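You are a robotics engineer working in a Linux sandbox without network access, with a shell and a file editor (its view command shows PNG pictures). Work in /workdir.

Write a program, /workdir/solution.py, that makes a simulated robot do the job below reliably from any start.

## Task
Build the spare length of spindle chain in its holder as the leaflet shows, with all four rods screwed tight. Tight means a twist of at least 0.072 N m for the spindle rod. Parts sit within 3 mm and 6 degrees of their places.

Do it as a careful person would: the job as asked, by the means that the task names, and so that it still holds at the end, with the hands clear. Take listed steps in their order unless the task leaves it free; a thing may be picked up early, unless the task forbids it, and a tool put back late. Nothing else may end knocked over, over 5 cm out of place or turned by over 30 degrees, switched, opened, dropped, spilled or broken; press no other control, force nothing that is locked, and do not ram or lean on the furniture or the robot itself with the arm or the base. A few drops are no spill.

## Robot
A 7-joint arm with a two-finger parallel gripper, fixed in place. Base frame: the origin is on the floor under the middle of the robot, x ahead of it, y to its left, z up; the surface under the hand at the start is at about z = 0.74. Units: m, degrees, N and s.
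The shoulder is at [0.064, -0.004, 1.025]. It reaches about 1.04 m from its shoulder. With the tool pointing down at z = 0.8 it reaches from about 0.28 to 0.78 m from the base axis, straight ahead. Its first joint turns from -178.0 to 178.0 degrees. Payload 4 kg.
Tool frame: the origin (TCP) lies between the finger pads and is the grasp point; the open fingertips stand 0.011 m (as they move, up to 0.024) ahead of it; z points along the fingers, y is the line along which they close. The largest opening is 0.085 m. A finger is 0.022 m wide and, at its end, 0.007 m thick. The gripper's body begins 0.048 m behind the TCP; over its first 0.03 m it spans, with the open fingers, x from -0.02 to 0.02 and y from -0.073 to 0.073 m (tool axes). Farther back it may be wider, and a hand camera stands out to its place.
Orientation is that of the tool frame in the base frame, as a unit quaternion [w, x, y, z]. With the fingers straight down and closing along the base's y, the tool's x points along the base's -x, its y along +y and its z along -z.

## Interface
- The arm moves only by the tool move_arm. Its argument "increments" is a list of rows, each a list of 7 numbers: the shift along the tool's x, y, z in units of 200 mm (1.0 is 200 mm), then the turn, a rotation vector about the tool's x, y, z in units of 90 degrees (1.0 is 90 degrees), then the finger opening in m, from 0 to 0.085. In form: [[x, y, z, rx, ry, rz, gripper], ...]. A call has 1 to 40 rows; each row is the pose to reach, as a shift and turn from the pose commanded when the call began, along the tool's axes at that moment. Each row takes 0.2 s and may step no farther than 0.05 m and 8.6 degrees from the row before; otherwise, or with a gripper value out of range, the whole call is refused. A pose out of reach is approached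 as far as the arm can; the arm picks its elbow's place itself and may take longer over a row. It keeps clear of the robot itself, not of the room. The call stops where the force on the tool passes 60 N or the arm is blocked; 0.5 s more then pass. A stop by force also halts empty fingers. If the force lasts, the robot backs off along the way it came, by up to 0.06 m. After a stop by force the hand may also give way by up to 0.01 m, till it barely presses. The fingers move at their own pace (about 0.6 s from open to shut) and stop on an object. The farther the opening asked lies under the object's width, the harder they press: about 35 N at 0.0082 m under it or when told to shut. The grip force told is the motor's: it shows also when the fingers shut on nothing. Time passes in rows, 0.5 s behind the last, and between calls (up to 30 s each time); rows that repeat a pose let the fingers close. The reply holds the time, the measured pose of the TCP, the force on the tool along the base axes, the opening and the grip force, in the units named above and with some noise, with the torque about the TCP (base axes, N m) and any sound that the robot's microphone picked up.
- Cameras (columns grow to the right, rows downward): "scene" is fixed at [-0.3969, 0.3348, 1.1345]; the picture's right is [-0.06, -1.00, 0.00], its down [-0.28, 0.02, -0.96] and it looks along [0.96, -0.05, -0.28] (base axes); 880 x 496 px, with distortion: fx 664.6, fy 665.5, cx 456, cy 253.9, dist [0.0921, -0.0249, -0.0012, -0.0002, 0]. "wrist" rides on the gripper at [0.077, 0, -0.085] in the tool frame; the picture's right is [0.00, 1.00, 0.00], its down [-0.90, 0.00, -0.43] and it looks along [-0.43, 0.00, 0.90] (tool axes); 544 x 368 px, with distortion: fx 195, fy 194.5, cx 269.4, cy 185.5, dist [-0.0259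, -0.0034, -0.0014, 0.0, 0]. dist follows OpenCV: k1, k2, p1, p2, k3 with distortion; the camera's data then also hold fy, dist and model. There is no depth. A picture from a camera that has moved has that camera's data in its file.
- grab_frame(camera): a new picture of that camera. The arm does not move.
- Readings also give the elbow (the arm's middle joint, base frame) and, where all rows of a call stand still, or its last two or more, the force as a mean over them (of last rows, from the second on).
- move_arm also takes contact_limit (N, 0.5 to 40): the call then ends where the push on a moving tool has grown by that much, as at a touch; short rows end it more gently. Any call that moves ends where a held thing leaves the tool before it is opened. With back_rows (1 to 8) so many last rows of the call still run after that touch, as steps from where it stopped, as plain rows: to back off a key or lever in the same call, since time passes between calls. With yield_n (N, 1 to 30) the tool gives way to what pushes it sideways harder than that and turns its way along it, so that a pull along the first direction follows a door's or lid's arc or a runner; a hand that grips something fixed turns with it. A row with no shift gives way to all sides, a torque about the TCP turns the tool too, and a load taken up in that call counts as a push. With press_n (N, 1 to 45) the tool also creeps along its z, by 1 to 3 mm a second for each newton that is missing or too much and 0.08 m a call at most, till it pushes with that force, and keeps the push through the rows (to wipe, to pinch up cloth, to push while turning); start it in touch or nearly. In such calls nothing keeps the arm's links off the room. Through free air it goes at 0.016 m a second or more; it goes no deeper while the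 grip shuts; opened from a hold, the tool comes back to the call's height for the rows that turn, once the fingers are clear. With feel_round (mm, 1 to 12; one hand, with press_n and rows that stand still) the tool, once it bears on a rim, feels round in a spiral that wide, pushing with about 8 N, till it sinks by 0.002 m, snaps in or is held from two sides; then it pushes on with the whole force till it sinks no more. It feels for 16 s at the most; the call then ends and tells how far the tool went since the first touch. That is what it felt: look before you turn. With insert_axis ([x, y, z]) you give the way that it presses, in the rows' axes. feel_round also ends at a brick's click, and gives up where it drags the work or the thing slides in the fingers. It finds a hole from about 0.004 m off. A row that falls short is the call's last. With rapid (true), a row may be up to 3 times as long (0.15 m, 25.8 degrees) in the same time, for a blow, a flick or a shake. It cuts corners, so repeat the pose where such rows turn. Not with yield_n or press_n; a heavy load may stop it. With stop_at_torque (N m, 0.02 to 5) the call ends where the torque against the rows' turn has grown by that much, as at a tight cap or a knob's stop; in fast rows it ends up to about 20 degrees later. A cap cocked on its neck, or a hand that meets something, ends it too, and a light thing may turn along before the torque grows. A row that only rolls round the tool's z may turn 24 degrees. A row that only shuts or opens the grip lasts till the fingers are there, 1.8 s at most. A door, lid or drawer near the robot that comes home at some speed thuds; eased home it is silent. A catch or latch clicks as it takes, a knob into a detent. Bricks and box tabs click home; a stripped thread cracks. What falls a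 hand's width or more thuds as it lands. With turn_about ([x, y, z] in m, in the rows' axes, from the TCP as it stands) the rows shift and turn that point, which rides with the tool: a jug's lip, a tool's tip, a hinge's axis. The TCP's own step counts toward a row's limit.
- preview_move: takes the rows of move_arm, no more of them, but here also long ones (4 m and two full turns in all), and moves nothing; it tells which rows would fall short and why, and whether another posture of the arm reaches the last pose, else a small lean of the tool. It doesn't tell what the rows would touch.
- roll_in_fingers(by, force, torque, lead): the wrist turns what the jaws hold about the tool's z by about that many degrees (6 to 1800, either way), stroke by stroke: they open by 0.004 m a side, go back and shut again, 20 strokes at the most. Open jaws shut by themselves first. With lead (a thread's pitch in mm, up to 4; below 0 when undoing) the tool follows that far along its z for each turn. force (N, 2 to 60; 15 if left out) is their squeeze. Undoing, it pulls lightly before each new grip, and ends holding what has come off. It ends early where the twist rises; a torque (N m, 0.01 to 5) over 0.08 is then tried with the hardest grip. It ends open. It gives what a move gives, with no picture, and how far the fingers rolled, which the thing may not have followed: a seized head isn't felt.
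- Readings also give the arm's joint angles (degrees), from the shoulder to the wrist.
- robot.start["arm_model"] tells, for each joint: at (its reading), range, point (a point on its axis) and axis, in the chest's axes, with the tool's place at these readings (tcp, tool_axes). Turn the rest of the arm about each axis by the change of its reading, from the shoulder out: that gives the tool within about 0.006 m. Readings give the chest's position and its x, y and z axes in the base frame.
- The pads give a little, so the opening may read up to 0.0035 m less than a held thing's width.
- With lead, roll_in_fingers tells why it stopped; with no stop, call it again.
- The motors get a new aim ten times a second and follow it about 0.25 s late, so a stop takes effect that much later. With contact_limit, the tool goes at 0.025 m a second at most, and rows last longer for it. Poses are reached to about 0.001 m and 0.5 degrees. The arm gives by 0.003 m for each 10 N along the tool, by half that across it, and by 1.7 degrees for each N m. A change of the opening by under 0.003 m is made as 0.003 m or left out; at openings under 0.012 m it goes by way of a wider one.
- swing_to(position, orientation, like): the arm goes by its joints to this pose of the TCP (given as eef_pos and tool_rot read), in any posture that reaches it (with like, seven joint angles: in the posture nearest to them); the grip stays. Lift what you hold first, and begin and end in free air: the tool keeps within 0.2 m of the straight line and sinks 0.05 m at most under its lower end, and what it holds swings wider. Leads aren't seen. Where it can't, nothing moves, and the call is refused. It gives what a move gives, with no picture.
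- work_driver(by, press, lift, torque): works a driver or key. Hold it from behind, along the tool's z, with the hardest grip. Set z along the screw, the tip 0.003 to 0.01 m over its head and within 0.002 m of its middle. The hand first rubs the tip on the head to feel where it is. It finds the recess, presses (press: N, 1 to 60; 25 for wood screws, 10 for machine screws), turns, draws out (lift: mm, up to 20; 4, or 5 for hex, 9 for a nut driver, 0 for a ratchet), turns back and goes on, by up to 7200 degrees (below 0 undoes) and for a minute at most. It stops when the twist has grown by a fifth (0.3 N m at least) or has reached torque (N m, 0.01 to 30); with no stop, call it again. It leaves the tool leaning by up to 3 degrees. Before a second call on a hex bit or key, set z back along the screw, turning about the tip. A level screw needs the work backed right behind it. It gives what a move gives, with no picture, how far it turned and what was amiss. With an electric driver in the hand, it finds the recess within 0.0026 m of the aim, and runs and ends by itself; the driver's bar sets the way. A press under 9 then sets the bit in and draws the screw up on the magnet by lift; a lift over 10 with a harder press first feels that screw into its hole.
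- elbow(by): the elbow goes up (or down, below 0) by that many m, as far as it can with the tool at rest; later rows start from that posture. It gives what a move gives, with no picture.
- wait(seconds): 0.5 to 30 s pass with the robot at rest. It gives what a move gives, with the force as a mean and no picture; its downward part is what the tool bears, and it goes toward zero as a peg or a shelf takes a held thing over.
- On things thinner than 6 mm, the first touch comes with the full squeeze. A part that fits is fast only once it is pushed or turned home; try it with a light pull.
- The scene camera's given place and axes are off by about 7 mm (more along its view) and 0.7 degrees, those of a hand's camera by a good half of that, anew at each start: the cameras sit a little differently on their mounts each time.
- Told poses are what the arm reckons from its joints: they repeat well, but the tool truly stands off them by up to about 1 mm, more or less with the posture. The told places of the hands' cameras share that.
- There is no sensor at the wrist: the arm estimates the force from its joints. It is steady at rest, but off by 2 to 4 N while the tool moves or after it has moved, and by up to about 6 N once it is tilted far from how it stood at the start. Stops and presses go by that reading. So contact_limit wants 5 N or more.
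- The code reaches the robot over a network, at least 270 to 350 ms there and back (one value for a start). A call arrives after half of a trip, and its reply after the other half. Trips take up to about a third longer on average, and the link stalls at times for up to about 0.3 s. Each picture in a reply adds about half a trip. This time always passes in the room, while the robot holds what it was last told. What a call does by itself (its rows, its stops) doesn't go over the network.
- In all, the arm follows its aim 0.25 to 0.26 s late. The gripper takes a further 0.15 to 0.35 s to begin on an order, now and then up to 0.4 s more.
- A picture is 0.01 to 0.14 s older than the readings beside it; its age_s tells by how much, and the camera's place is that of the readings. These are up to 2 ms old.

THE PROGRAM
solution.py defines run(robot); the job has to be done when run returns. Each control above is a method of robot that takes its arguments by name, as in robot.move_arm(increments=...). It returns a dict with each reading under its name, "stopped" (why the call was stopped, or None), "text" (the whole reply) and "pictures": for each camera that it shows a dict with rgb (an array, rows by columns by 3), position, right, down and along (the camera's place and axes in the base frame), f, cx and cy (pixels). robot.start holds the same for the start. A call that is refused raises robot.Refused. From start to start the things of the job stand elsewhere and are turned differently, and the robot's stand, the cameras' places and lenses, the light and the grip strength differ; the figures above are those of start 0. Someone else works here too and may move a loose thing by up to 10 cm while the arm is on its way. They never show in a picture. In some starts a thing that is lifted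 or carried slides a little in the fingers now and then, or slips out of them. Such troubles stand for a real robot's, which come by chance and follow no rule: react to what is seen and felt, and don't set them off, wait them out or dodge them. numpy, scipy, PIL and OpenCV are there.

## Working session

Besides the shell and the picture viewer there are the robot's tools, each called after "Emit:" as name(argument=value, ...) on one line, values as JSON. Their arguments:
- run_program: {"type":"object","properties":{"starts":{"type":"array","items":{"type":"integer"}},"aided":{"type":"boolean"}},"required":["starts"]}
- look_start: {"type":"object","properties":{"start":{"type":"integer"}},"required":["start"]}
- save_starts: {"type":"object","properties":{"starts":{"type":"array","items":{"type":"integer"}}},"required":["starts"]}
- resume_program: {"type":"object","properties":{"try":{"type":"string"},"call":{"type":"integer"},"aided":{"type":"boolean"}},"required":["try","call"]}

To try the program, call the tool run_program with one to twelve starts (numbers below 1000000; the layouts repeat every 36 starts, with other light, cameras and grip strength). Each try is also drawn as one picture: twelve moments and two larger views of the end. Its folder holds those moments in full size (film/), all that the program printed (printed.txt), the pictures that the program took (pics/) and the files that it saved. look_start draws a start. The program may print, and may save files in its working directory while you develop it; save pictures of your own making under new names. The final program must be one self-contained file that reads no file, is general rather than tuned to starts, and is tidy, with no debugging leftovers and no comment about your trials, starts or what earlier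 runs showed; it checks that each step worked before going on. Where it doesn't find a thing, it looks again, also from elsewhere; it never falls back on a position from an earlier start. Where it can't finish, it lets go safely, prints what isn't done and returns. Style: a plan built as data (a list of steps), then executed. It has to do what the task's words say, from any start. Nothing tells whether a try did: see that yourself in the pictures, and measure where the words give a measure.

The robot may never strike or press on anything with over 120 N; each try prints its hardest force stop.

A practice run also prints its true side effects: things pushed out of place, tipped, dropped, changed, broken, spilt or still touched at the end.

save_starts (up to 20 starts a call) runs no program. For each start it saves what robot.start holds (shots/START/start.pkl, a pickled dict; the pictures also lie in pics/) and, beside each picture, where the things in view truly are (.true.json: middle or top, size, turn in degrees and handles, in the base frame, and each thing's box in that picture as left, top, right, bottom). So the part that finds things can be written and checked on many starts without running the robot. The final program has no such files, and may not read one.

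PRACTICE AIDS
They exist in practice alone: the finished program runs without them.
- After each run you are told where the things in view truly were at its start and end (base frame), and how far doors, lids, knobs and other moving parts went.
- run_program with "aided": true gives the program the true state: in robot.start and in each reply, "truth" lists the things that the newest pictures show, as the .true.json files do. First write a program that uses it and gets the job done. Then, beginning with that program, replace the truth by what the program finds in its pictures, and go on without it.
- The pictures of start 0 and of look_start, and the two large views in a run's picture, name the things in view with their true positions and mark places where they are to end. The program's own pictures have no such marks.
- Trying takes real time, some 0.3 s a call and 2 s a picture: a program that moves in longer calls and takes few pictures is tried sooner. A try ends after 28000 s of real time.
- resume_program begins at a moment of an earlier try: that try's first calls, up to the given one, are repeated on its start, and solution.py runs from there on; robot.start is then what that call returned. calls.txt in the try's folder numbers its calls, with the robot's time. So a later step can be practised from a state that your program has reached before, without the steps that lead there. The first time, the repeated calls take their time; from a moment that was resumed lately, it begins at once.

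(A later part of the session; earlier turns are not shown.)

```bash
cd /workdir; cat src/e_*.py src/f_*.py src/g_*.py
```

```text
# ---------------------------------------------------------------- keeping clear of things

AMPLE = 12 * MM
SURE = 0.4      # the score from which a find counts as certain


def box_gap(points, boxes):
    """The least distance between points and boxes; below 0 where a point lies inside one."""
    if not len(points):
        return np.inf
    excess = np.maximum(boxes[:, 0] - points[:, None], points[:, None] - boxes[:, 1])
    return (length(np.maximum(excess, 0)) + np.minimum(excess.max(-1), 0)).min()


def kinds(items):
    return Counter(item.kind for item in items)


class Bench:
    """What stands on the bench: the holder, the loose and the built parts, and all else."""

    def __init__(self, holder, views):
        self.holder = holder
        self.surface = holder.raised(-HOLDER_TOP)
        self.finds, self.loose, self.built, self.missed, self.mishaps = [], [], [], [], []
        self.mat = self.scenery = np.zeros((0, 3))
        self.first_views = views

    def off(self, thing, half):
        """Whether a thing lies outside a rectangle of these half sizes round the holder's middle."""
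        return (abs(self.holder.into(thing.middle)[:2]) > half).any()

    def take_stock(self, views, wanted):
        """Find the wanted number of parts of each kind, and what else is in the way."""
        chart = Chart(views, self.surface, 0.5, 0.32, 1.25 * MM)
        claims = [claim for kind in wanted for claim in standing_claims(chart, kind) if self.off(claim, HOLDER_HALF)]
        self.finds = [thing for thing in self.loose if measure(best_views(views, thing.base.p), thing, 1.5) > 0.6]
        for kind, place in (mishap for mishap in self.mishaps if wanted[mishap[0]]):
            now, before = (Chart(each[:len(SURVEY)], place, 0.2, 0.2, 1.25 * MM) for each in (views, self.first_views))
            claims += dropped_claims(now, before, kind)
            if kind == 'spindle rod':
                known = [Thing('holder', self.holder), *self.built, *self.finds]
                claims += stray_rods(Chart(views, place, 0.2, 0.2, 2.5 * MM), known)
        self.finds += [rated(views, claim) for claim in claims]
        for thing in self.finds:
            thing.score /= 1 + sum(other.kind == thing.kind and length(thing.middle - other.middle) < 8 * MM
                                   for other in self.missed)
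        self.choose(views, wanted)

    def choose(self, views, wanted):
        """Take the best of the finds off the chain for the loose parts, the unmistakable ones first."""
        def standing(thing):
            rivals = [other.score for other in self.finds
                      if other.kind != thing.kind and length((other.middle - thing.middle)[:2]) < 8 * MM]
            return thing.score - 0.2 * max(rivals, default=0)

        self.finds = sorted((thing for thing in self.finds if self.off(thing, CHAIN_HALF)), key=standing, reverse=True)
        self.loose = []
        for thing in self.finds:
            if (thing.score > 0.15 and kinds(self.loose)[thing.kind] < wanted[thing.kind]
                    and all(apart(thing, other) for other in self.loose)):
                self.loose.append(thing)
        self.mat, self.scenery = self.carve(Chart(views, self.surface, 0.6, 0.45, 4 * MM))

    @property
    def sure(self):
        return [thing for thing in self.loose if thing.score > SURE and (thing.propped or not thing.lying)]

    def doubts(self, kind):
        """The likeliest finds of this kind that are not sure, each at a place of its own."""
        def odds(thing):
            near = any(length(thing.middle - place.p) < 0.15 for other, place in self.mishaps if other == kind)
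            return thing.score * (1 + 4 * near)

        doubts = []
        for thing in sorted(self.finds, key=odds, reverse=True):
            if (thing.kind == kind and all(apart(thing, other) for other in self.sure)
                    and all(length(thing.middle - other.middle) > 0.02 for other in doubts)):
                doubts.append(thing)
        return doubts[:3]

    def settle_doubt(self, claim, views):
        """Replace the unsure finds round a claim by what near views show there; true if that is a part."""
        near = [thing for thing in self.sure + self.built if length(thing.middle - claim.middle) < 0.12]
        thing = locate(views, claim, self.holder, near)
        note('located', np.round(claim.middle, 3), np.round(thing.middle, 3), thing.score, round(thing.pose.lean / DEG), thing.propped)
        found = bool(thing.score > 0.45)
        self.finds = [thing] * found + [other for other in self.finds if other in near or other.kind != claim.kind
                                        or length(other.middle - claim.middle) > 0.02]
        self.missed += [claim] * (not found)
        return found

    def note_mishap(self, kind, point):
        """Remember to look for a dropped part of this kind round a point."""
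        if all(kind != other or length((place.p - point)[:2]) > 0.1 for other, place in self.mishaps):
            self.mishaps.append((kind, Pose(point).at_height(self.surface.p[2])))

    def carve(self, chart):
        """Points of open mat, and points on what is neither mat nor a known thing nor seen through.

        Narrow patches are taken for low things such as the rack, wide ones for steep slopes
        such as the leaflet; what lies under the plates is no higher than they are.
        """
        def see_through(height):
            return np.any([(weight > 0.003) & (values[..., 0] < 0.3) for weight, values in chart.looks(height)], 0)

        mat = cv2.morphologyEx(see_through(0).astype(np.uint8), cv2.MORPH_OPEN, np.ones((2, 2), np.uint8))
        solid = cv2.fillConvexPoly(np.zeros_like(mat), cv2.convexHull(cv2.findNonZero(mat)), 1) > mat
        solid &= (abs(self.holder.into(chart.points)[..., :2]) > HOLDER_HALF + 7 * MM).any(-1)
        ceiling = np.maximum(0.035, 2.5 * chart.cell * cv2.distanceTransform(solid.astype(np.uint8), cv2.DIST_L2, 3))
        for thing in self.loose:
            gap = footprint_gap(chart.points, thing.cloud)
            if thing.fallen or thing.base.p[2] < self.surface.p[2] + 2 * MM:
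                solid &= gap > 9 * MM
            elif thing.kind == 'outer plate':
                ceiling[gap < 0.04] = REST_HEIGHT
        heights = np.r_[8, 13, 20, 27, 34:220:10] * MM
        levels = []
        for height in heights:
            solid = cv2.morphologyEx((solid & (ceiling >= height) & ~see_through(height)).astype(np.uint8),
                                     cv2.MORPH_OPEN, np.ones((3, 3), np.uint8)) > 0
            levels.append(solid)
        inner = binary_erosion(np.array(levels[:1] + levels))[1:]
        layer, row, column = np.nonzero(np.array(levels) & ~inner)
        open_mat = binary_erosion(mat, iterations=6)[::4, ::4]
        return chart.points[::4, ::4][open_mat], chart.points[row, column] + UP * heights[layer, None]

    def free_spots(self):
        """Spots of open mat, the roomiest near the holder first."""
        room = np.minimum(footprint_gap(self.mat, self.obstacles()), 0.07)
        return self.mat[np.argsort(0.1 * length(self.mat - self.holder.p) - room)]

    def obstacles(self, but=None):
        face = np.mgrid[-88:89:8, -28:29:7, :1].reshape(3, -1).T * MM
        clouds = [thing.cloud for thing in self.loose + self.built if thing is not but]
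        return np.vstack([self.scenery, self.holder.out(HOLDER.cloud), self.holder.out(face), *clouds])


def clearance(obstacles, tool, opening, load=None):
    """How near the hand and its load (a Thing in the tool frame) come to the obstacles."""
    points = tool.into(obstacles)
    x, y, z = points.T
    near = (abs(y) < 0.095) & (z < 0.04) & ((abs(x) < 0.035) | (z < -0.065) & (abs(x) < 0.12))
    gap = box_gap(points[near], hand_boxes(opening))
    if load:
        cloud, points = load.shape.cloud, load.pose.into(points)
        gap = min(gap, box_gap(points[length(points[:, :2]) < 0.04], np.array([[cloud.min(0), cloud.max(0)]])))
    return min(gap, AMPLE)


def route(arm, obstacles, goal, load=None):
    """Waypoints up, across and down to a goal: the lowest way that is clear, else the clearest."""
    start, opening, ways = arm.aim, max(arm.opening, arm.grip), []
    obstacles = obstacles[length((obstacles - (start.p + goal.p) / 2)[:, :2]) < length(goal.p - start.p) / 2 + 0.3]
    aside = np.cross(UP, level(goal.p - start.p))

    def poses_along(*points):
        return [pose for a, b in zip(points, points[1:]) for pose in arm.way(a, b, 0.015)]

    def room(poses):
        return min(clearance(obstacles, pose, opening, load) for pose in poses)

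    def leg_room(end, top):
        """A leg may come as near to things as its lower end already is."""
        return room(poses_along(end, top)) + AMPLE + 1 * MM - room([end])

    for rise in np.arange(0, 0.2, 0.02):
        first, last = (arm.pulled_in(end.at_height(max(start.p[2], goal.p[2]) + rise)) for end in (start, goal))
        legs, straight = min(leg_room(start, first), leg_room(goal, last)), arm.way(first, last)
        for offset in (0, 0.07, -0.07):
            points = [first, arm.pulled_in(straight[len(straight) // 2].shifted(aside * offset)), last]
            poses = poses_along(*points)
            gap = min(legs, room(poses)) - 6 * MM * (not all(map(arm.passes, poses)))
            if gap >= AMPLE:
                return points + [goal]
            ways.append((gap - 0.01 * rise, points + [goal]))
    gap, points = max(ways, key=lambda way: way[0])
    if gap < 0:
        raise Trouble('there is no clear way')
    return points


# ---------------------------------------------------------------- choosing a grasp

@dataclass(frozen=True)
class Grip:
    """A way to hold a part, in mm of its base: the width there and where the fingertips lie."""
    width: float
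    height: float
    lengthwise: bool = False
    aside: float = 0.0          # along the pads
    across: float = 0.0         # along the line in which they close
    lowest: float = 1.5         # for the low corner of a leaning fingertip
    highest: float = np.inf     # for the middle of a fingertip
    rough: bool = False         # good only for moving the part to a better place

    def tip_height(self, tilt, floor=-np.inf):
        return max(self.height, max(self.lowest, floor) + 11 * np.sin(abs(tilt)))

    def tool(self, tilt, floor=-np.inf):
        """The tool's pose in the part's base; no fingertip goes below floor."""
        yaw = np.pi / 2 * self.lengthwise
        axes = hand_axes(yaw, tilt)
        tips = turn(UP * yaw) @ [self.aside, self.across, self.tip_height(tilt, floor)] * MM
        return Pose(tips - axes[:, 2] * fingertip(self.width * MM), axes)


SPIGOT, SHAFT = Grip(6, 102, True, lowest=96), Grip(10, 93, True)
GRIPS = {
    'pin link': (Grip(41, 12.5, True, lowest=12.5),),
    'inner link': (Grip(14, 1.5), Grip(14, 1.5, aside=8), Grip(14, 1.5, aside=-8), Grip(49, 1.5, True),
                   Grip(49, 12.2, True)),
    'steel bush': (Grip(13, 6), Grip(13, 6, aside=7), Grip(13, 6, aside=-7)),
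    'outer plate': (Grip(49, -5, True, lowest=-5.5, highest=1),),
    'spindle rod': (SPIGOT,),
    'spindle collar': (Grip(20, 8), Grip(20, 14), Grip(20, 8, aside=5), Grip(20, 8, aside=-5)),
}
PRESSES = {
    'pin link': Grip(28, 31, True), 'inner link': Grip(8, 17), 'steel bush': Grip(9, 17),
    'outer plate': Grip(8, 3), 'spindle rod': Grip(0, 133, True), 'spindle collar': Grip(12, 22),
}
LYING_WIDTHS = {'pin link': 41, 'inner link': 49, 'steel bush': 13, 'spindle rod': 10, 'spindle collar': 20}
TILTS = np.array([0, 10, 18, 25, 32, -10, -20]) * DEG
STEEP_TILTS = np.array([55, -40]) * DEG
LOOK_HEIGHT = 45 * MM


@dataclass
class Grasp:
    thing: Thing
    width: float
    spin: float
    within: Pose
    opening: float
    slack: float    # how far short of its depth it still holds
    rough: bool
    merit: float

    @property
    def tool(self):
        return self.thing.base.spun(self.spin) @ self.within


def hand_fits(arm, bench, tool, opening):
    """Whether the arm reaches a pose and the way down to it, with the hand's body over the mat."""
    return (arm.reaches(tool) and arm.reaches(tool.raised(LOOK_HEIGHT + 10 * MM))
            and lowest_points(tool, opening)[1] > bench.surface.p[2] + AMPLE)


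def pinches(thing):
    """Grips round slices of a part just as it lies, with their spins and costs."""
    for spin, aside in product(np.arange(4) * np.pi / 2, range(-64, 65, 4)):
        points = Pose().spun(spin).into(thing.rest.out(thing.shape.cloud)) / MM
        middle, half = points[:, 0].mean(), np.ptp(points[:, 0]) / 2
        piece, core = (points[abs(points[:, 0] - middle - aside) < reach] for reach in (11, 6))
        if abs(aside) < half and len(core) > 8 and np.ptp(piece[:, 1]) < min(60, np.ptp(core[:, 1]) + 1):
            (_, left, low), (_, right, _) = piece.min(0), piece.max(0)
            grip = Grip(right - left, low + 1, aside=middle + aside, across=(left + right) / 2, lowest=low + 0.5,
                        rough=True)
            yield grip, spin, 0.1 * abs(aside) + 2 * (grip.width < half) + 8 * (not thing.fallen)


def grasps(bench, thing, steep):
    """All ways to take a thing, each with a merit for its plainness.

    Steep grasps lean over the upper end of a lying part, so that a quarter turn stands it up.
    A rod that stands askew is taken with the fingers wide apart, since they come straight down.
    """
    floor = (bench.surface.p[2] - thing.base.p[2]) / MM + 0.5
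    tilts, plays, askew = TILTS, (5, 3), thing.base.lean > 5 * DEG
    if steep:
        holds = [(Grip(LYING_WIDTHS[thing.kind], 1, lowest=0.5), spin, 0) for spin in (0, np.pi)]
        tilts = STEEP_TILTS
    elif thing.fallen:
        holds = pinches(thing)
    elif askew:
        holds = [(replace(SPIGOT, rough=True), spin * DEG, 0) for spin in range(0, 360, 15)]
        tilts, plays = np.r_[TILTS, STEEP_TILTS], (22,)
    else:
        holds = [(grip, spin * DEG, 3 * (rank > 0)) for rank, grip in enumerate(GRIPS[thing.kind])
                 for spin in range(0, 360, 180 if thing.turns else 15)]
        holds += pinches(thing) if thing.kind == 'outer plate' and floor > -1 else []
    for (grip, spin, cost), tilt, play in product(holds, tilts, plays):
        slack = grip.highest - grip.tip_height(tilt, floor)
        grasp = Grasp(thing, grip.width * MM, spin, grip.tool(tilt, floor), (grip.width + 2 * play) * MM,
                      (slack + 1 if slack < np.inf else 3) * MM, grip.rough,
                      (1.5 * min(play - 5, 0) - cost - 0.15 * abs(tilt) / DEG * (not steep)) * MM)
        _, closing, fingers = grasp.tool.R.T
        grasp.merit -= 10 * MM * abs(closing[2])
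        right_way_up = not steep or thing.kind in EITHER_END_UP or fingers @ thing.pose.R[:, 2] < 0
        if slack >= 0 and abs(closing[2]) < 0.45 and right_way_up:
            yield grasp


def best_grasp(arm, bench, thing, steep=False, failed=()):
    """The plainest grasp that the arm reaches with room for the open hand, or None.

    Grasps like those that failed (poses of the tool) count for less.  The hand is slimmer than
    its boxes, so a small overlap is allowed as a last resort.
    """
    obstacles = bench.obstacles(but=thing)
    obstacles = obstacles[(length(obstacles - thing.base.p) < 0.3) & (obstacles[:, 2] > thing.base.p[2] + 1 * MM)]
    options, best = list(grasps(bench, thing, steep)), None
    for grasp in options:
        tool = grasp.tool
        grasp.merit -= 0.01 * abs(arm.twist(tool)) / DEG * MM + sum(
            3 * MM + 5 * MM * (length(rotvec(tool.R.T @ other.R)) < 20 * DEG)
            for other in failed if length(other.p - tool.p) < 25 * MM)
    for grasp in sorted(options, key=lambda grasp: -grasp.merit):
        if best and grasp.merit + AMPLE <= best.merit:
            break
        if hand_fits(arm, bench, grasp.tool, grasp.opening):
            room = min(clearance(obstacles, grasp.tool.raised(rise), grasp.opening) for rise in (0, LOOK_HEIGHT))
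            grasp.merit += room + 2 * min(room - 2 * MM, 0)
            if room > (-6 if thing.score > SURE else -2) * MM and (not best or grasp.merit > best.merit):
                best = grasp
    return best


# ---------------------------------------------------------------- looking about

SURVEY_HEIGHT = 0.205
SURVEY = [(along * way, across) for across, way in ((0.09, 1), (-0.11, -1)) for along in (-0.3, -0.1, 0.1, 0.3)]
WIDER_SURVEY = [(along * way, across) for across, way in ((-0.2, 1), (-0.03, -1), (0.13, 1))
                for along in (-0.4, -0.2, 0, 0.2, 0.4)]
CLOSE_LOOKS = np.array([(90, 0), (45, 25), (0, 0), (-45, -12), (-90, 10)]) * DEG


class Eyes:
    """Takes the hand camera to where it can see, and takes the pictures."""

    def __init__(self, robot, arm):
        self.robot, self.arm, self.camera = robot, arm, Camera()

    def view(self, picture):
        self.camera.note_mount(self.arm.pose, picture)
        return View(picture, self.camera, self.arm.opening)

    def look(self):
        return self.view(self.robot.grab_frame(camera='wrist')['pictures']['wrist'])

    def look_down_on(self, spot, z):
        """A view from as nearly over a spot as the arm gets with the tool at height z."""
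        self.arm.rise_to(z)
        outward = (spot - self.arm.shoulder) * [1, 1, 0]
        for pull in np.arange(0, 1, 0.05):
            over = spot - pull * outward * (1 - 0.45 / length(outward))
            for tilt in np.array([20, 30, 10, 0]) * DEG:
                axes = hand_axes(self.arm.bearing(spot), tilt)
                pose = Pose(over - axes @ self.camera.mount.p, axes).at_height(z)
                if self.arm.reaches(pose):
                    self.arm.move(pose, grip=0.085)
                    return self.look()
        raise Trouble('no viewpoint is within reach')

    def find_holder(self):
        """The holder's rough pose, its y axis away from the robot, and a view from over it."""
        view = self.view(self.robot.start['pictures']['wrist'])
        height, bearing = self.arm.pose.p[2], self.arm.bearing(self.arm.pose.p)
        self.arm.straighten()
        for swing in np.array([0, -30, 30, -60, 60, -90, 90]) * DEG:
            for guess in holder_candidates(view):
                view = self.look_down_on(guess.p, SURFACE_GUESS + SURVEY_HEIGHT)
                guess = min(holder_candidates(view) or [guess], key=lambda pose: length(pose.p - guess.p))
                holder, match = sight_holder(view, guess)
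                if match > 0.85:
                    backward = holder.R[:, 1] @ (holder.p - self.arm.shoulder) < 0
                    return holder.spun(np.pi * backward), view
            view = self.look_down_on(upright(self.arm.shoulder, bearing + swing).out([0.5, 0, 0]), height)
        raise Trouble('the holder is not to be seen')

    def survey(self, holder, stations):
        return [self.look_down_on(holder.out([along, across, 0]), holder.p[2] - HOLDER_TOP + SURVEY_HEIGHT)
                for along, across in stations]

    def circle(self, holder):
        """Near views of the holder from all sides, for the calibration."""
        poses = [Pose(holder.p + UP * 0.1, hand_axes(self.arm.bearing(holder.p) + yaw, tilt))
                 for yaw, tilt in CLOSE_LOOKS]
        self.arm.move(poses[0].at_height(self.arm.aim.p[2]))
        return [self.look() for pose in poses if self.arm.reaches(pose) and self.arm.move(pose)]
```

```bash
cd /workdir; cat src/h_*.py src/i_*.py
```

```text
# ---------------------------------------------------------------- handling parts

LET_GO, SQUEEZE = 3 * MM, 12 * MM


class Hands:
    """Picks parts up, carries them, stands them up and sets them down."""

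    def __init__(self, arm, eyes, bench):
        self.arm, self.eyes, self.bench = arm, eyes, bench
        self.load, self.width, self.failed = None, 0.0, []

    def travel(self, goal):
        self.arm.go(*route(self.arm, self.bench.obstacles(), goal, self.load))

    def plan_grasp(self, thing, steep=False):
        return best_grasp(self.arm, self.bench, thing, steep, self.failed)

    def inspect(self, spot):
        """Near views of a spot from several sides, each from as low as is clear."""
        arm, obstacles, views = self.arm, self.bench.obstacles(), []
        arm.grip = 0.085
        for yaw, tilt in CLOSE_LOOKS[::2]:
            for height in np.arange(0.07, 0.2, 0.02):
                pose = Pose(spot + UP * height, hand_axes(arm.bearing(spot) + yaw, tilt))
                if arm.reaches(pose) and clearance(obstacles, pose, arm.grip) >= AMPLE:
                    self.travel(pose)
                    views.append(self.eyes.look())
                    break
        return views

    def fetch(self, kind):
        """Take an upright part of this kind; where only fallen ones are left, stand one up first."""
        things = [thing for thing in self.bench.loose if thing.kind == kind]
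        options = [grasp for grasp in map(self.plan_grasp, things) if grasp]
        grasp = max(options, default=None, key=lambda grasp: (
            not grasp.rough, grasp.merit - 0.02 * length(grasp.thing.pose.p - self.bench.holder.p)))
        self.pick(self.plan_grasp(self.stand_up(grasp.thing)) if grasp and grasp.rough else grasp)

    def stand_up(self, thing):
        """Turn a fallen part upright; if the hand cannot lean there, first lay it where it can."""
        def roomy(lying):
            grasp = self.plan_grasp(lying, steep=True)
            return grasp and grasp.merit > 6 * MM

        if thing.propped or not thing.lying:
            self.pick(self.plan_grasp(thing))
            self.bench.loose.remove(self.put_down(thing.rest))
            raise Trouble(f'the {thing.kind} has been moved to open mat and has to be found again')
        if not roomy(thing):
            self.pick(self.plan_grasp(thing))
            thing = self.put_down(thing.rest, roomy)
        self.pick(self.plan_grasp(thing, steep=True))
        if self.load.pose.R[2, 2] > 0:
            self.load.pose = self.load.pose.nudged([0, 0, self.load.shape.cloud[:, 2].max(), np.pi, 0, 0])
        return self.put_down()

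    def pick(self, grasp):
        if not grasp:
            raise Trouble('no such part is to be seen within reach')
        arm, thing = self.arm, grasp.thing
        self.failed.append(grasp.tool)
        arm.grip = max(grasp.opening, 0.04)
        self.travel(grasp.tool.raised(LOOK_HEIGHT))
        before = thing.pose  # dev
        match = measure([self.eyes.look()], thing, 4)
        note('look', before.inverse() @ thing.pose, match, grasp.width / MM, round(grasp.tool.lean / DEG), round(grasp.merit / MM), round(arm.twist(grasp.tool) / DEG))
        if match < (0.5 if thing.score > SURE else 0.4):
            self.bench.missed.append(thing)
            raise Trouble(f'the {thing.kind} is no longer where it was')
        arm.grip = grasp.opening
        arm.settle(grasp.tool.raised(LOOK_HEIGHT - 10 * MM))
        self.reach_down(grasp)
        arm.set_grip(grasp.width - SQUEEZE)
        note('grip', arm.opening, arm.reading['finger_force'])
        give = (9 if grasp.rough else 4) * MM
        if not max(1.5 * MM, grasp.width - give) < arm.opening < grasp.width + give / 2:
            arm.set_grip(grasp.opening)
            raise Trouble(f'the fingers missed the {thing.kind}')
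        self.failed.pop()
        self.bench.loose.remove(thing)
        base = arm.pose.inverse() @ thing.base.spun(0 if grasp.rough or thing.lying else grasp.spin)
        base = base.shifted([0, grasp.within.inverse().p[1] - base.p[1], 0])
        self.load, self.width = Thing(thing.kind, base @ thing.rest), grasp.width
        if not (grasp.rough or thing.lying or thing.kind == 'spindle rod'):
            self.measure_load(self.eyes.look(), (1, 0.5, 0, 0, 0, 3))
        arm.go(arm.aim.raised(LOOK_HEIGHT))

    def reach_down(self, grasp):
        """Lower the open fingers round a part; where they have to graze what it lies on, feel for that."""
        arm, tool, mat = self.arm, grasp.tool, self.bench.surface.p[2]
        grazes = grasp.thing.propped or lowest_points(tool, grasp.width)[0] < mat + 1.2 * MM
        swing = lowest_points(tool, grasp.opening)[0] - lowest_points(tool, grasp.width)[0]
        touched = arm.lower(arm.aim.at_height(tool.p[2] - grazes * (swing + 8 * MM)), step=(2 if grazes else 4) * MM)
        note('reach', touched, tool.inverse() @ arm.pose, swing / MM)
        if touched and arm.pose.p[2] > tool.p[2] + grasp.slack:
            raise Trouble(f'the fingers met something beside the {grasp.thing.kind}')
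        if grazes or touched:
            arm.go(arm.aim.raised(swing + 0.5 * MM))

    def fit_load(self, view, spread, search):
        """The held part's pose in the tool and its match; in level axes with x across the pads and z down."""
        load, tool = self.load, view.tool
        spread = np.array(spread, float) * [1, 1, 1, 1, 1, not load.shape.round]
        frame = Pose(tool.out([0, 0, fingertip(self.arm.opening) - 8 * MM]),
                     hand_axes(np.arctan2(tool.R[0, 1], -tool.R[1, 1])))
        search = [(axis, far, step) for axis, far, step in search if spread[axis]]
        pose, match = fit([view], load.shape, tool @ load.pose, spread, search, frame)
        note('load' if spread[0] < 4 else 'wide', frame.inverse() @ pose @ (tool @ load.pose).inverse() @ frame, match)
        return tool.inverse() @ pose, match

    def measure_load(self, view, spread, search=()):
        pose, match = self.fit_load(view, spread, search)
        if match > 0.4:
            self.load.pose = pose
        return match

    def check_load(self, view):
        """Measure the held part closely; one that has slid askew in the fingers is taken afresh."""
        slid, rival = self.fit_load(view, (4, 0.4, 3, 1, 10, 10), ((0, 6, 1), (2, 4.5, 1.5), (4, 15, 5), (5, 16, 4)))
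        if rival > self.measure_load(view, (1, 0.4, 0.3, 0.5, 1, 2), ((0, 2, 0.5),)) + 0.3:
            self.load.pose = slid
            self.regrip(f'the {self.load.kind} had slid in the fingers')

    def regrip(self, reason):
        self.pick(self.plan_grasp(self.put_down()))
        raise Trouble(reason)

    def release(self, play=LET_GO):
        self.load = None
        self.arm.set_grip(self.width + 2 * play)

    def put_down(self, rest=Pose(), suits=lambda thing: True):
        """Set the held part on open mat, resting in the given way, at a place that suits."""
        arm, load, obstacles = self.arm, self.load, self.bench.obstacles()
        opening = self.width + 10 * MM
        yaws = np.arange(0, 360, 15) * DEG
        for spot in self.bench.free_spots()[:150]:
            things = [Thing(load.kind, upright(spot, yaw) @ rest, rest) for yaw in yaws]
            for thing in sorted(things, key=lambda thing: abs(arm.twist(thing.pose @ load.pose.inverse()))):
                tool = thing.pose @ load.pose.inverse()
                if (hand_fits(arm, self.bench, tool, opening) and clearance(obstacles, tool, opening, load) >= AMPLE
                        and suits(thing)):
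                    self.travel(tool.raised(25 * MM))
                    arm.lower(tool.raised(-15 * MM))
                    note('put', tool.p, tool.inverse() @ arm.pose, round(tool.lean / DEG), round(arm.twist(tool) / DEG))
                    arm.move(arm.aim.raised(1 * MM))
                    self.release(5 * MM)
                    self.bench.loose.append(thing)
                    arm.go(arm.aim.raised(LOOK_HEIGHT))
                    return thing
        raise Trouble(f'there is no room to put the {load.kind} down')


# ---------------------------------------------------------------- the job

@dataclass(frozen=True)
class Step:
    """Put a part on the holder's axis; in mm from the middle of the holder's top face."""
    kind: str
    along: float
    level: float    # where the part's underside ends
    entry: float    # the top of the rails, pins or rod that it has to find
    rings: tuple    # the radii round its seat at which it is tried if it does not go in at once

    def __str__(self):
        return f'{self.kind} at {self.along:+g} mm'

    @property
    def seat(self):
        return Pose([self.along * MM, 0, self.level * MM])

    @property
    def rise(self):
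        return (self.entry - self.level) * MM

    @property
    def probes(self):
        return [np.zeros(3)] + [turn(UP * angle) @ [radius * MM, 0, 0] for rank, radius in enumerate(self.rings, 1)
                                for angle in np.arange(0, 360, 60 / rank) * DEG]


PINS = (-52.5, -17.5, 17.5, 52.5)
PLAN = [
    *(Step('pin link', along, level=0, entry=8.5, rings=(0.8, 1.5)) for along in (-35, 35)),
    Step('inner link', 0, level=3, entry=31, rings=(1.5, 3)),
    *(Step('steel bush', along, level=3, entry=31, rings=(1.5, 3)) for along in (-52.5, 52.5)),
    *(Step('outer plate', along, level=20, entry=31, rings=(1.5, 3)) for along in (-35, 35)),
    *(Step('spindle rod', along, level=23, entry=31, rings=(1.5,)) for along in PINS),
    *(Step('spindle collar', along, level=123, entry=156, rings=(2.8, 5.5)) for along in PINS),
]
ATTEMPTS = 8
HOVER = 14 * MM
HOME, PAD_GIVE = 2 * MM, 0.7 * MM
SNUG_TWIST, TIGHT_TWIST = 0.06, 0.12    # N m; the leaflet's tight is 0.072


class Job:
    """Carries the plan out, checks each step and goes on from what it finds after any trouble."""

    def __init__(self, robot):
        self.robot, self.arm = robot, Arm(robot)
        self.eyes = Eyes(robot, self.arm)
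        self.bench = self.hands = None
        self.to_do, self.placed = list(PLAN), False

    # ------------------------------------------------------------ knowing the bench

    def get_bearings(self, attempt):
        self.eyes.camera.correction = np.zeros(9)
        holder, first = self.eyes.find_holder()
        far = self.eyes.survey(holder, SURVEY + WIDER_SURVEY * (attempt > 0))
        self.arm.straighten()
        near = [first] + self.eyes.circle(holder)
        holder, match = calibrate(self.eyes.camera, near, far, holder)
        if match < 0.75:
            raise Trouble('the camera could not be calibrated on the holder')
        self.bench = Bench(holder, far)
        self.bench.take_stock(near + far, kinds(self.to_do))
        self.hands = Hands(self.arm, self.eyes, self.bench)

    def holder_in(self, views):
        """The holder's pose as these views have it, which cancels most of what arm and camera err."""
        load = self.hands.load
        hiders = self.bench.built + ([Thing(load.kind, views[0].tool @ load.pose)] if load else [])
        holder, match = fit(views, HOLDER, self.bench.holder, (1, 1, 0, 0, 0, 0.3), hiders=hiders)
        note('holder', self.bench.holder.inverse() @ holder, match)
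        return holder if match > 0.5 else self.bench.holder

    def make_room(self):
        """Move to open mat any collar that the hand could hardly get at once the rods stand."""
        bench, hands = self.bench, self.hands
        later = copy(bench)
        later.built = [Thing(step.kind, bench.holder @ step.seat) for step in PLAN]
        for thing in [thing for thing in bench.loose if thing.kind == 'spindle collar']:
            now, then = (best_grasp(self.arm, each, thing) for each in (bench, later))
            if now and (not then or then.merit < min(0, now.merit - 2 * MM)):
                hands.pick(now)
                hands.put_down(thing.rest)

    # ------------------------------------------------------------ putting a part in

    def best_seat(self, step):
        """The held part's seat, spun so that the arm reaches it with room for the hand, or None."""
        arm, load, obstacles, options = self.arm, self.hands.load, self.bench.obstacles(), []
        for spin in np.arange(0, 360, 180 if load.turns else 45):
            seat = step.seat.spun(spin * DEG)
            tool = self.bench.holder @ seat @ load.pose.inverse()
            if arm.reaches(tool) and arm.reaches(tool.raised(step.rise + HOVER)):
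                room = clearance(obstacles, tool.raised(min(step.rise, 12 * MM)), arm.opening + 2 * LET_GO)
                options.append((min(room, 3 * MM) // MM, spin % 180 == 0, -abs(arm.twist(tool)), seat))
        return max(options, key=lambda option: option[:3])[3] if options else None

    def insert(self, step):
        hands = self.hands
        seat = self.best_seat(step)
        if not seat:
            hands.regrip('the arm did not reach the seat with that grasp')
        hover = (self.bench.holder @ seat @ hands.load.pose.inverse()).raised(step.rise + HOVER)
        if step.kind == 'spindle rod':
            self.catch_thread(step, seat, hover)
        else:
            hands.travel(hover)
            view = self.eyes.look()
            hands.check_load(view)
            target = self.holder_in([view]) @ seat
            (self.lay_in_pocket if step.kind == 'pin link' else self.slip_on)(step, target)
        self.placed = True
        hands.release()

    def lay_in_pocket(self, step, target):
        """Land between the rails, then slide off the middle block or the end wall into the pocket."""
        arm, goal = self.arm, target @ self.hands.load.pose.inverse()
        outward = level(target.p - self.bench.holder.p) * MM
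        self.probe(step, goal.raised(step.rise).shifted(-0.5 * outward), step.rise + 5 * MM, least=3 * MM)
        for push in (2, -2, 3):
            if arm.pose.p[2] > goal.p[2] + 1 * MM:
                aside = goal.shifted(push * outward)
                arm.move(aside.at_height(arm.pose.p[2] + 0.5 * MM), aside.raised(-1 * MM), goal.raised(-1 * MM),
                         step=0.5 * MM)
                note('slid', goal.inverse() @ self.arm.pose, self.arm.reading['ft_force'])

    def slip_on(self, step, target):
        """Lower the part on its pins as far as the fingers have room; from there it slides home."""
        arm, goal, obstacles = self.arm, target @ self.hands.load.pose.inverse(), self.bench.obstacles()
        depth = next(depth for depth in np.arange(step.rise - 0.5 * MM, 0, -0.5 * MM)
                     if depth <= max(5 * MM, step.rise - 15 * MM)
                     or clearance(obstacles, goal.raised(step.rise - depth), arm.opening + 2 * LET_GO) > 1 * MM)
        self.probe(step, goal.raised(step.rise), depth, least=min(depth - 1.5 * MM, 6 * MM))

    def catch_thread(self, step, seat, hover):
        """Touch the pin's tip beside the rod's bore; a rod that has caught the thread sits lower."""
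        arm, hands, load = self.arm, self.hands, self.hands.load
        back = -level(hover.R[:, 0])
        hands.travel(hover.shifted(back * 14 * MM))
        view = self.eyes.look()
        hands.measure_load(view, (0.3, 0.3, 0, 0.5, 3, 0), ((4, 6, 0.4),))
        tip = (self.holder_in([view]) @ seat).raised(step.rise)
        over = tip @ load.pose.inverse()
        sunk = self.touch(over.shifted(back * 5.5 * MM), 8 * MM, 8 * MM)
        if sunk > 1 * MM:
            arm.go(arm.aim.at_height(over.p[2] + 8 * MM))
            sunk = min(sunk, self.touch(over.shifted(np.cross(UP, back) * 5.5 * MM), 8 * MM, 8 * MM))
        if sunk > 5 * MM:
            raise Trouble('the rod missed its pin')
        load.pose = arm.pose.inverse() @ (arm.pose @ load.pose).raised(sunk)
        view = self.eyes.look()
        hands.measure_load(view, (0.3, 0.3, 0, 0.5, 2, 0), ((4, 2, 0.25),))
        arm.go(arm.aim.at_height(over.p[2] - sunk + 4 * MM))
        entry = (self.holder_in([view]) @ seat @ load.pose.inverse()).raised(step.rise)
        self.probe(step, entry, 8 * MM, least=1.2 * MM, most=4.5 * MM)

    def touch(self, pose, above, below):
        """Lower the tool from above a pose to below it; how far under the pose it stops."""
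        arm = self.arm
        arm.settle(pose.raised(above))
        arm.lower(arm.aim.at_height(pose.p[2] - below))
        note('touch', arm.stopped, pose.inverse() @ arm.pose)
        return pose.p[2] - arm.pose.p[2]

    def probe(self, step, entry, depth, least, most=np.inf):
        """Lower the part by depth from its entry, there and round about, until it sinks as it should."""
        for shift in step.probes:
            if least < self.touch(entry.shifted(self.bench.holder.R @ shift), 1.5 * MM, depth) < most:
                return
            self.arm.go(self.arm.aim.at_height(entry.p[2] + 4 * MM))
        raise Trouble(f'the {step.kind} did not go in')

    # ------------------------------------------------------------ screwing a rod

    def take_rod(self, rod, grip):
        """Put the open fingers round an upright rod, with the last joint wound back."""
        arm = self.arm
        tool = min((rod.spun(spin) @ grip.tool(0) for spin in (0, np.pi)), key=lambda pose: abs(arm.twist(pose)))
        arm.grip = (grip.width + 8) * MM
        if length((arm.aim.p - tool.p)[:2]) > 30 * MM:
            self.hands.travel(tool.raised(LOOK_HEIGHT))
        arm.go(arm.aim.at_height(max(arm.aim.p[2], tool.p[2] + 12 * MM)), tool.raised(12 * MM))
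        arm.settle(tool)

    def roll(self, calls, **options):
        """Turn the rod in with the fingers until the twist rises to the torque."""
        for _ in range(calls):
            self.arm.take(self.robot.roll_in_fingers(lead=1, **options))
            self.arm.grip, text = self.arm.opening, self.arm.reading['text']
            note('roll', self.arm.pose.p, self.arm.reading['joint angles'][6], [l for l in text.split('\n') if 'stop' in l or 'rolled' in l])
            if 'twist at the wrist rose' in text:
                return True
            if 'hold nothing' in text:
                raise Trouble('the rod is not between the fingers')
        return False

    def screw(self, step):
        rod = self.bench.holder @ step.seat
        self.take_rod(rod.raised(5.5 * MM), SPIGOT)
        self.roll(4, by=1800, force=15, torque=SNUG_TWIST)
        self.take_rod(rod, SHAFT)
        if not self.roll(3, by=120, force=30, torque=TIGHT_TWIST):
            raise Trouble('the rod did not come tight')

    # ------------------------------------------------------------ checking and going on

    def press_home(self, step):
        """Press on the top of the step's part; how much too high that lies (below 0: nothing is there)."""
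        arm, grip, obstacles = self.arm, PRESSES[step.kind], self.bench.obstacles()

        def ease(pose):
            roomy = clearance(obstacles, pose.raised(AMPLE), grip.width * MM) > 5 * MM
            return arm.reaches(pose), roomy, -abs(arm.twist(pose))

        tool = max((self.bench.holder @ step.seat.spun(spin) @ grip.tool(0) for spin in (0, np.pi)), key=ease)
        arm.go(arm.aim.raised(LOOK_HEIGHT))
        arm.grip = grip.width * MM
        self.hands.travel(tool.raised(step.rise + HOVER))
        excess = PAD_GIVE - self.touch(tool, step.rise + 5 * MM, 7 * MM)
        note('press', excess / MM, arm.opening)
        arm.set_grip(arm.grip + 12 * MM)    # pressed fingers may close round a pin and would lift it
        arm.go(arm.aim.at_height(tool.p[2] + step.rise + HOVER))
        return excess

    def confirm(self, step):
        """Make sure that the part is home; one that is caught on the way is taken again."""
        excess = self.press_home(step)
        thing = Thing(step.kind, (self.bench.holder @ step.seat).raised(excess))
        if excess < -HOME:
            raise Trouble(f'the {step.kind} is not in its place')
        if excess > HOME:
            if step.kind != 'spindle rod':
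                self.bench.loose.append(thing)
                self.hands.pick(self.hands.plan_grasp(thing))
                self.placed = False
            raise Trouble(f'the {step.kind} is not home')
        self.bench.built.append(thing)

    def recover(self, step, attempt):
        """Get clear; take a part that will not go in afresh, or look where the parts now are."""
        arm, hands, bench = self.arm, self.hands, self.bench
        if not hands.load:
            bench.note_mishap(step.kind, arm.pose.p)
            arm.set_grip(arm.grip)
        arm.move(arm.aim.raised(LOOK_HEIGHT))
        arm.straighten()
        if hands.load:
            if attempt % 2 == 0 or hands.load.kind != step.kind:
                hands.put_down()
            return
        views = self.eyes.survey(bench.holder, SURVEY + WIDER_SURVEY * (attempt % 2 == 0))
        bench.take_stock(views, kinds(self.to_do))
        missing = kinds(bench.sure)[step.kind] < kinds(self.to_do)[step.kind]
        note('stock', missing, [(np.round(t.base.p, 3).tolist(), round(float(t.score), 2), int(t.lying), int(t.propped)) for t in bench.loose if t.kind == step.kind])
        self.placed = (self.placed or missing) and self.press_home(step) > -HOME
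        if missing and not self.placed:
            for claim in bench.doubts(step.kind):
                if bench.settle_doubt(claim, hands.inspect(claim.middle)):
                    break
            bench.choose(views, kinds(self.to_do))
            note('stock', [(np.round(t.base.p, 3).tolist(), round(float(t.score), 2), int(t.lying), int(t.propped)) for t in bench.loose if t.kind == step.kind])

    def do(self, step, attempt):
        note('STEP', step)
        if attempt:
            self.recover(step, attempt)
        self.arm.straighten()
        if not self.placed:
            if not self.hands.load:
                if step.kind == 'spindle rod' and attempt < 2:
                    self.make_room()
                self.hands.fetch(step.kind)
            self.insert(step)
        if step.kind == 'spindle rod':
            self.screw(step)
        self.confirm(step)
        self.to_do.remove(step)
        self.placed = False

    def get_clear(self, _attempt):
        """Set down what is still held and lift the hand off the work."""
        if self.hands and self.hands.load:
            self.arm.move(self.arm.aim.raised(LOOK_HEIGHT))
            self.hands.put_down()
        self.arm.move(self.arm.aim.raised(LOOK_HEIGHT))

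    def persist(self, name, action, attempts=ATTEMPTS):
        """Try an action until it goes through; true if it did."""
        for attempt in range(attempts):
            try:
                action(attempt)
                return True
            except (Trouble, self.robot.Refused, ValueError, cv2.error) as trouble:
                print(f'{name}: {trouble}')
                if isinstance(trouble, Slip) and self.hands and self.hands.load:
                    self.bench.note_mishap(self.hands.load.kind, self.arm.pose.p)
                    self.hands.load, self.placed = None, False
                    self.arm.grip = self.hands.width + 2 * LET_GO
        return False


def run(robot):
    job = Job(robot)
    if job.persist('finding the holder', job.get_bearings, 3):
        for step in PLAN:
            if not job.persist(step, partial(job.do, step)):
                break
    job.persist('getting clear', job.get_clear, 2)
    print('Not done: ' + ', '.join(map(str, job.to_do)) if job.to_do else 'The chain is built and its rods are tight.')
```

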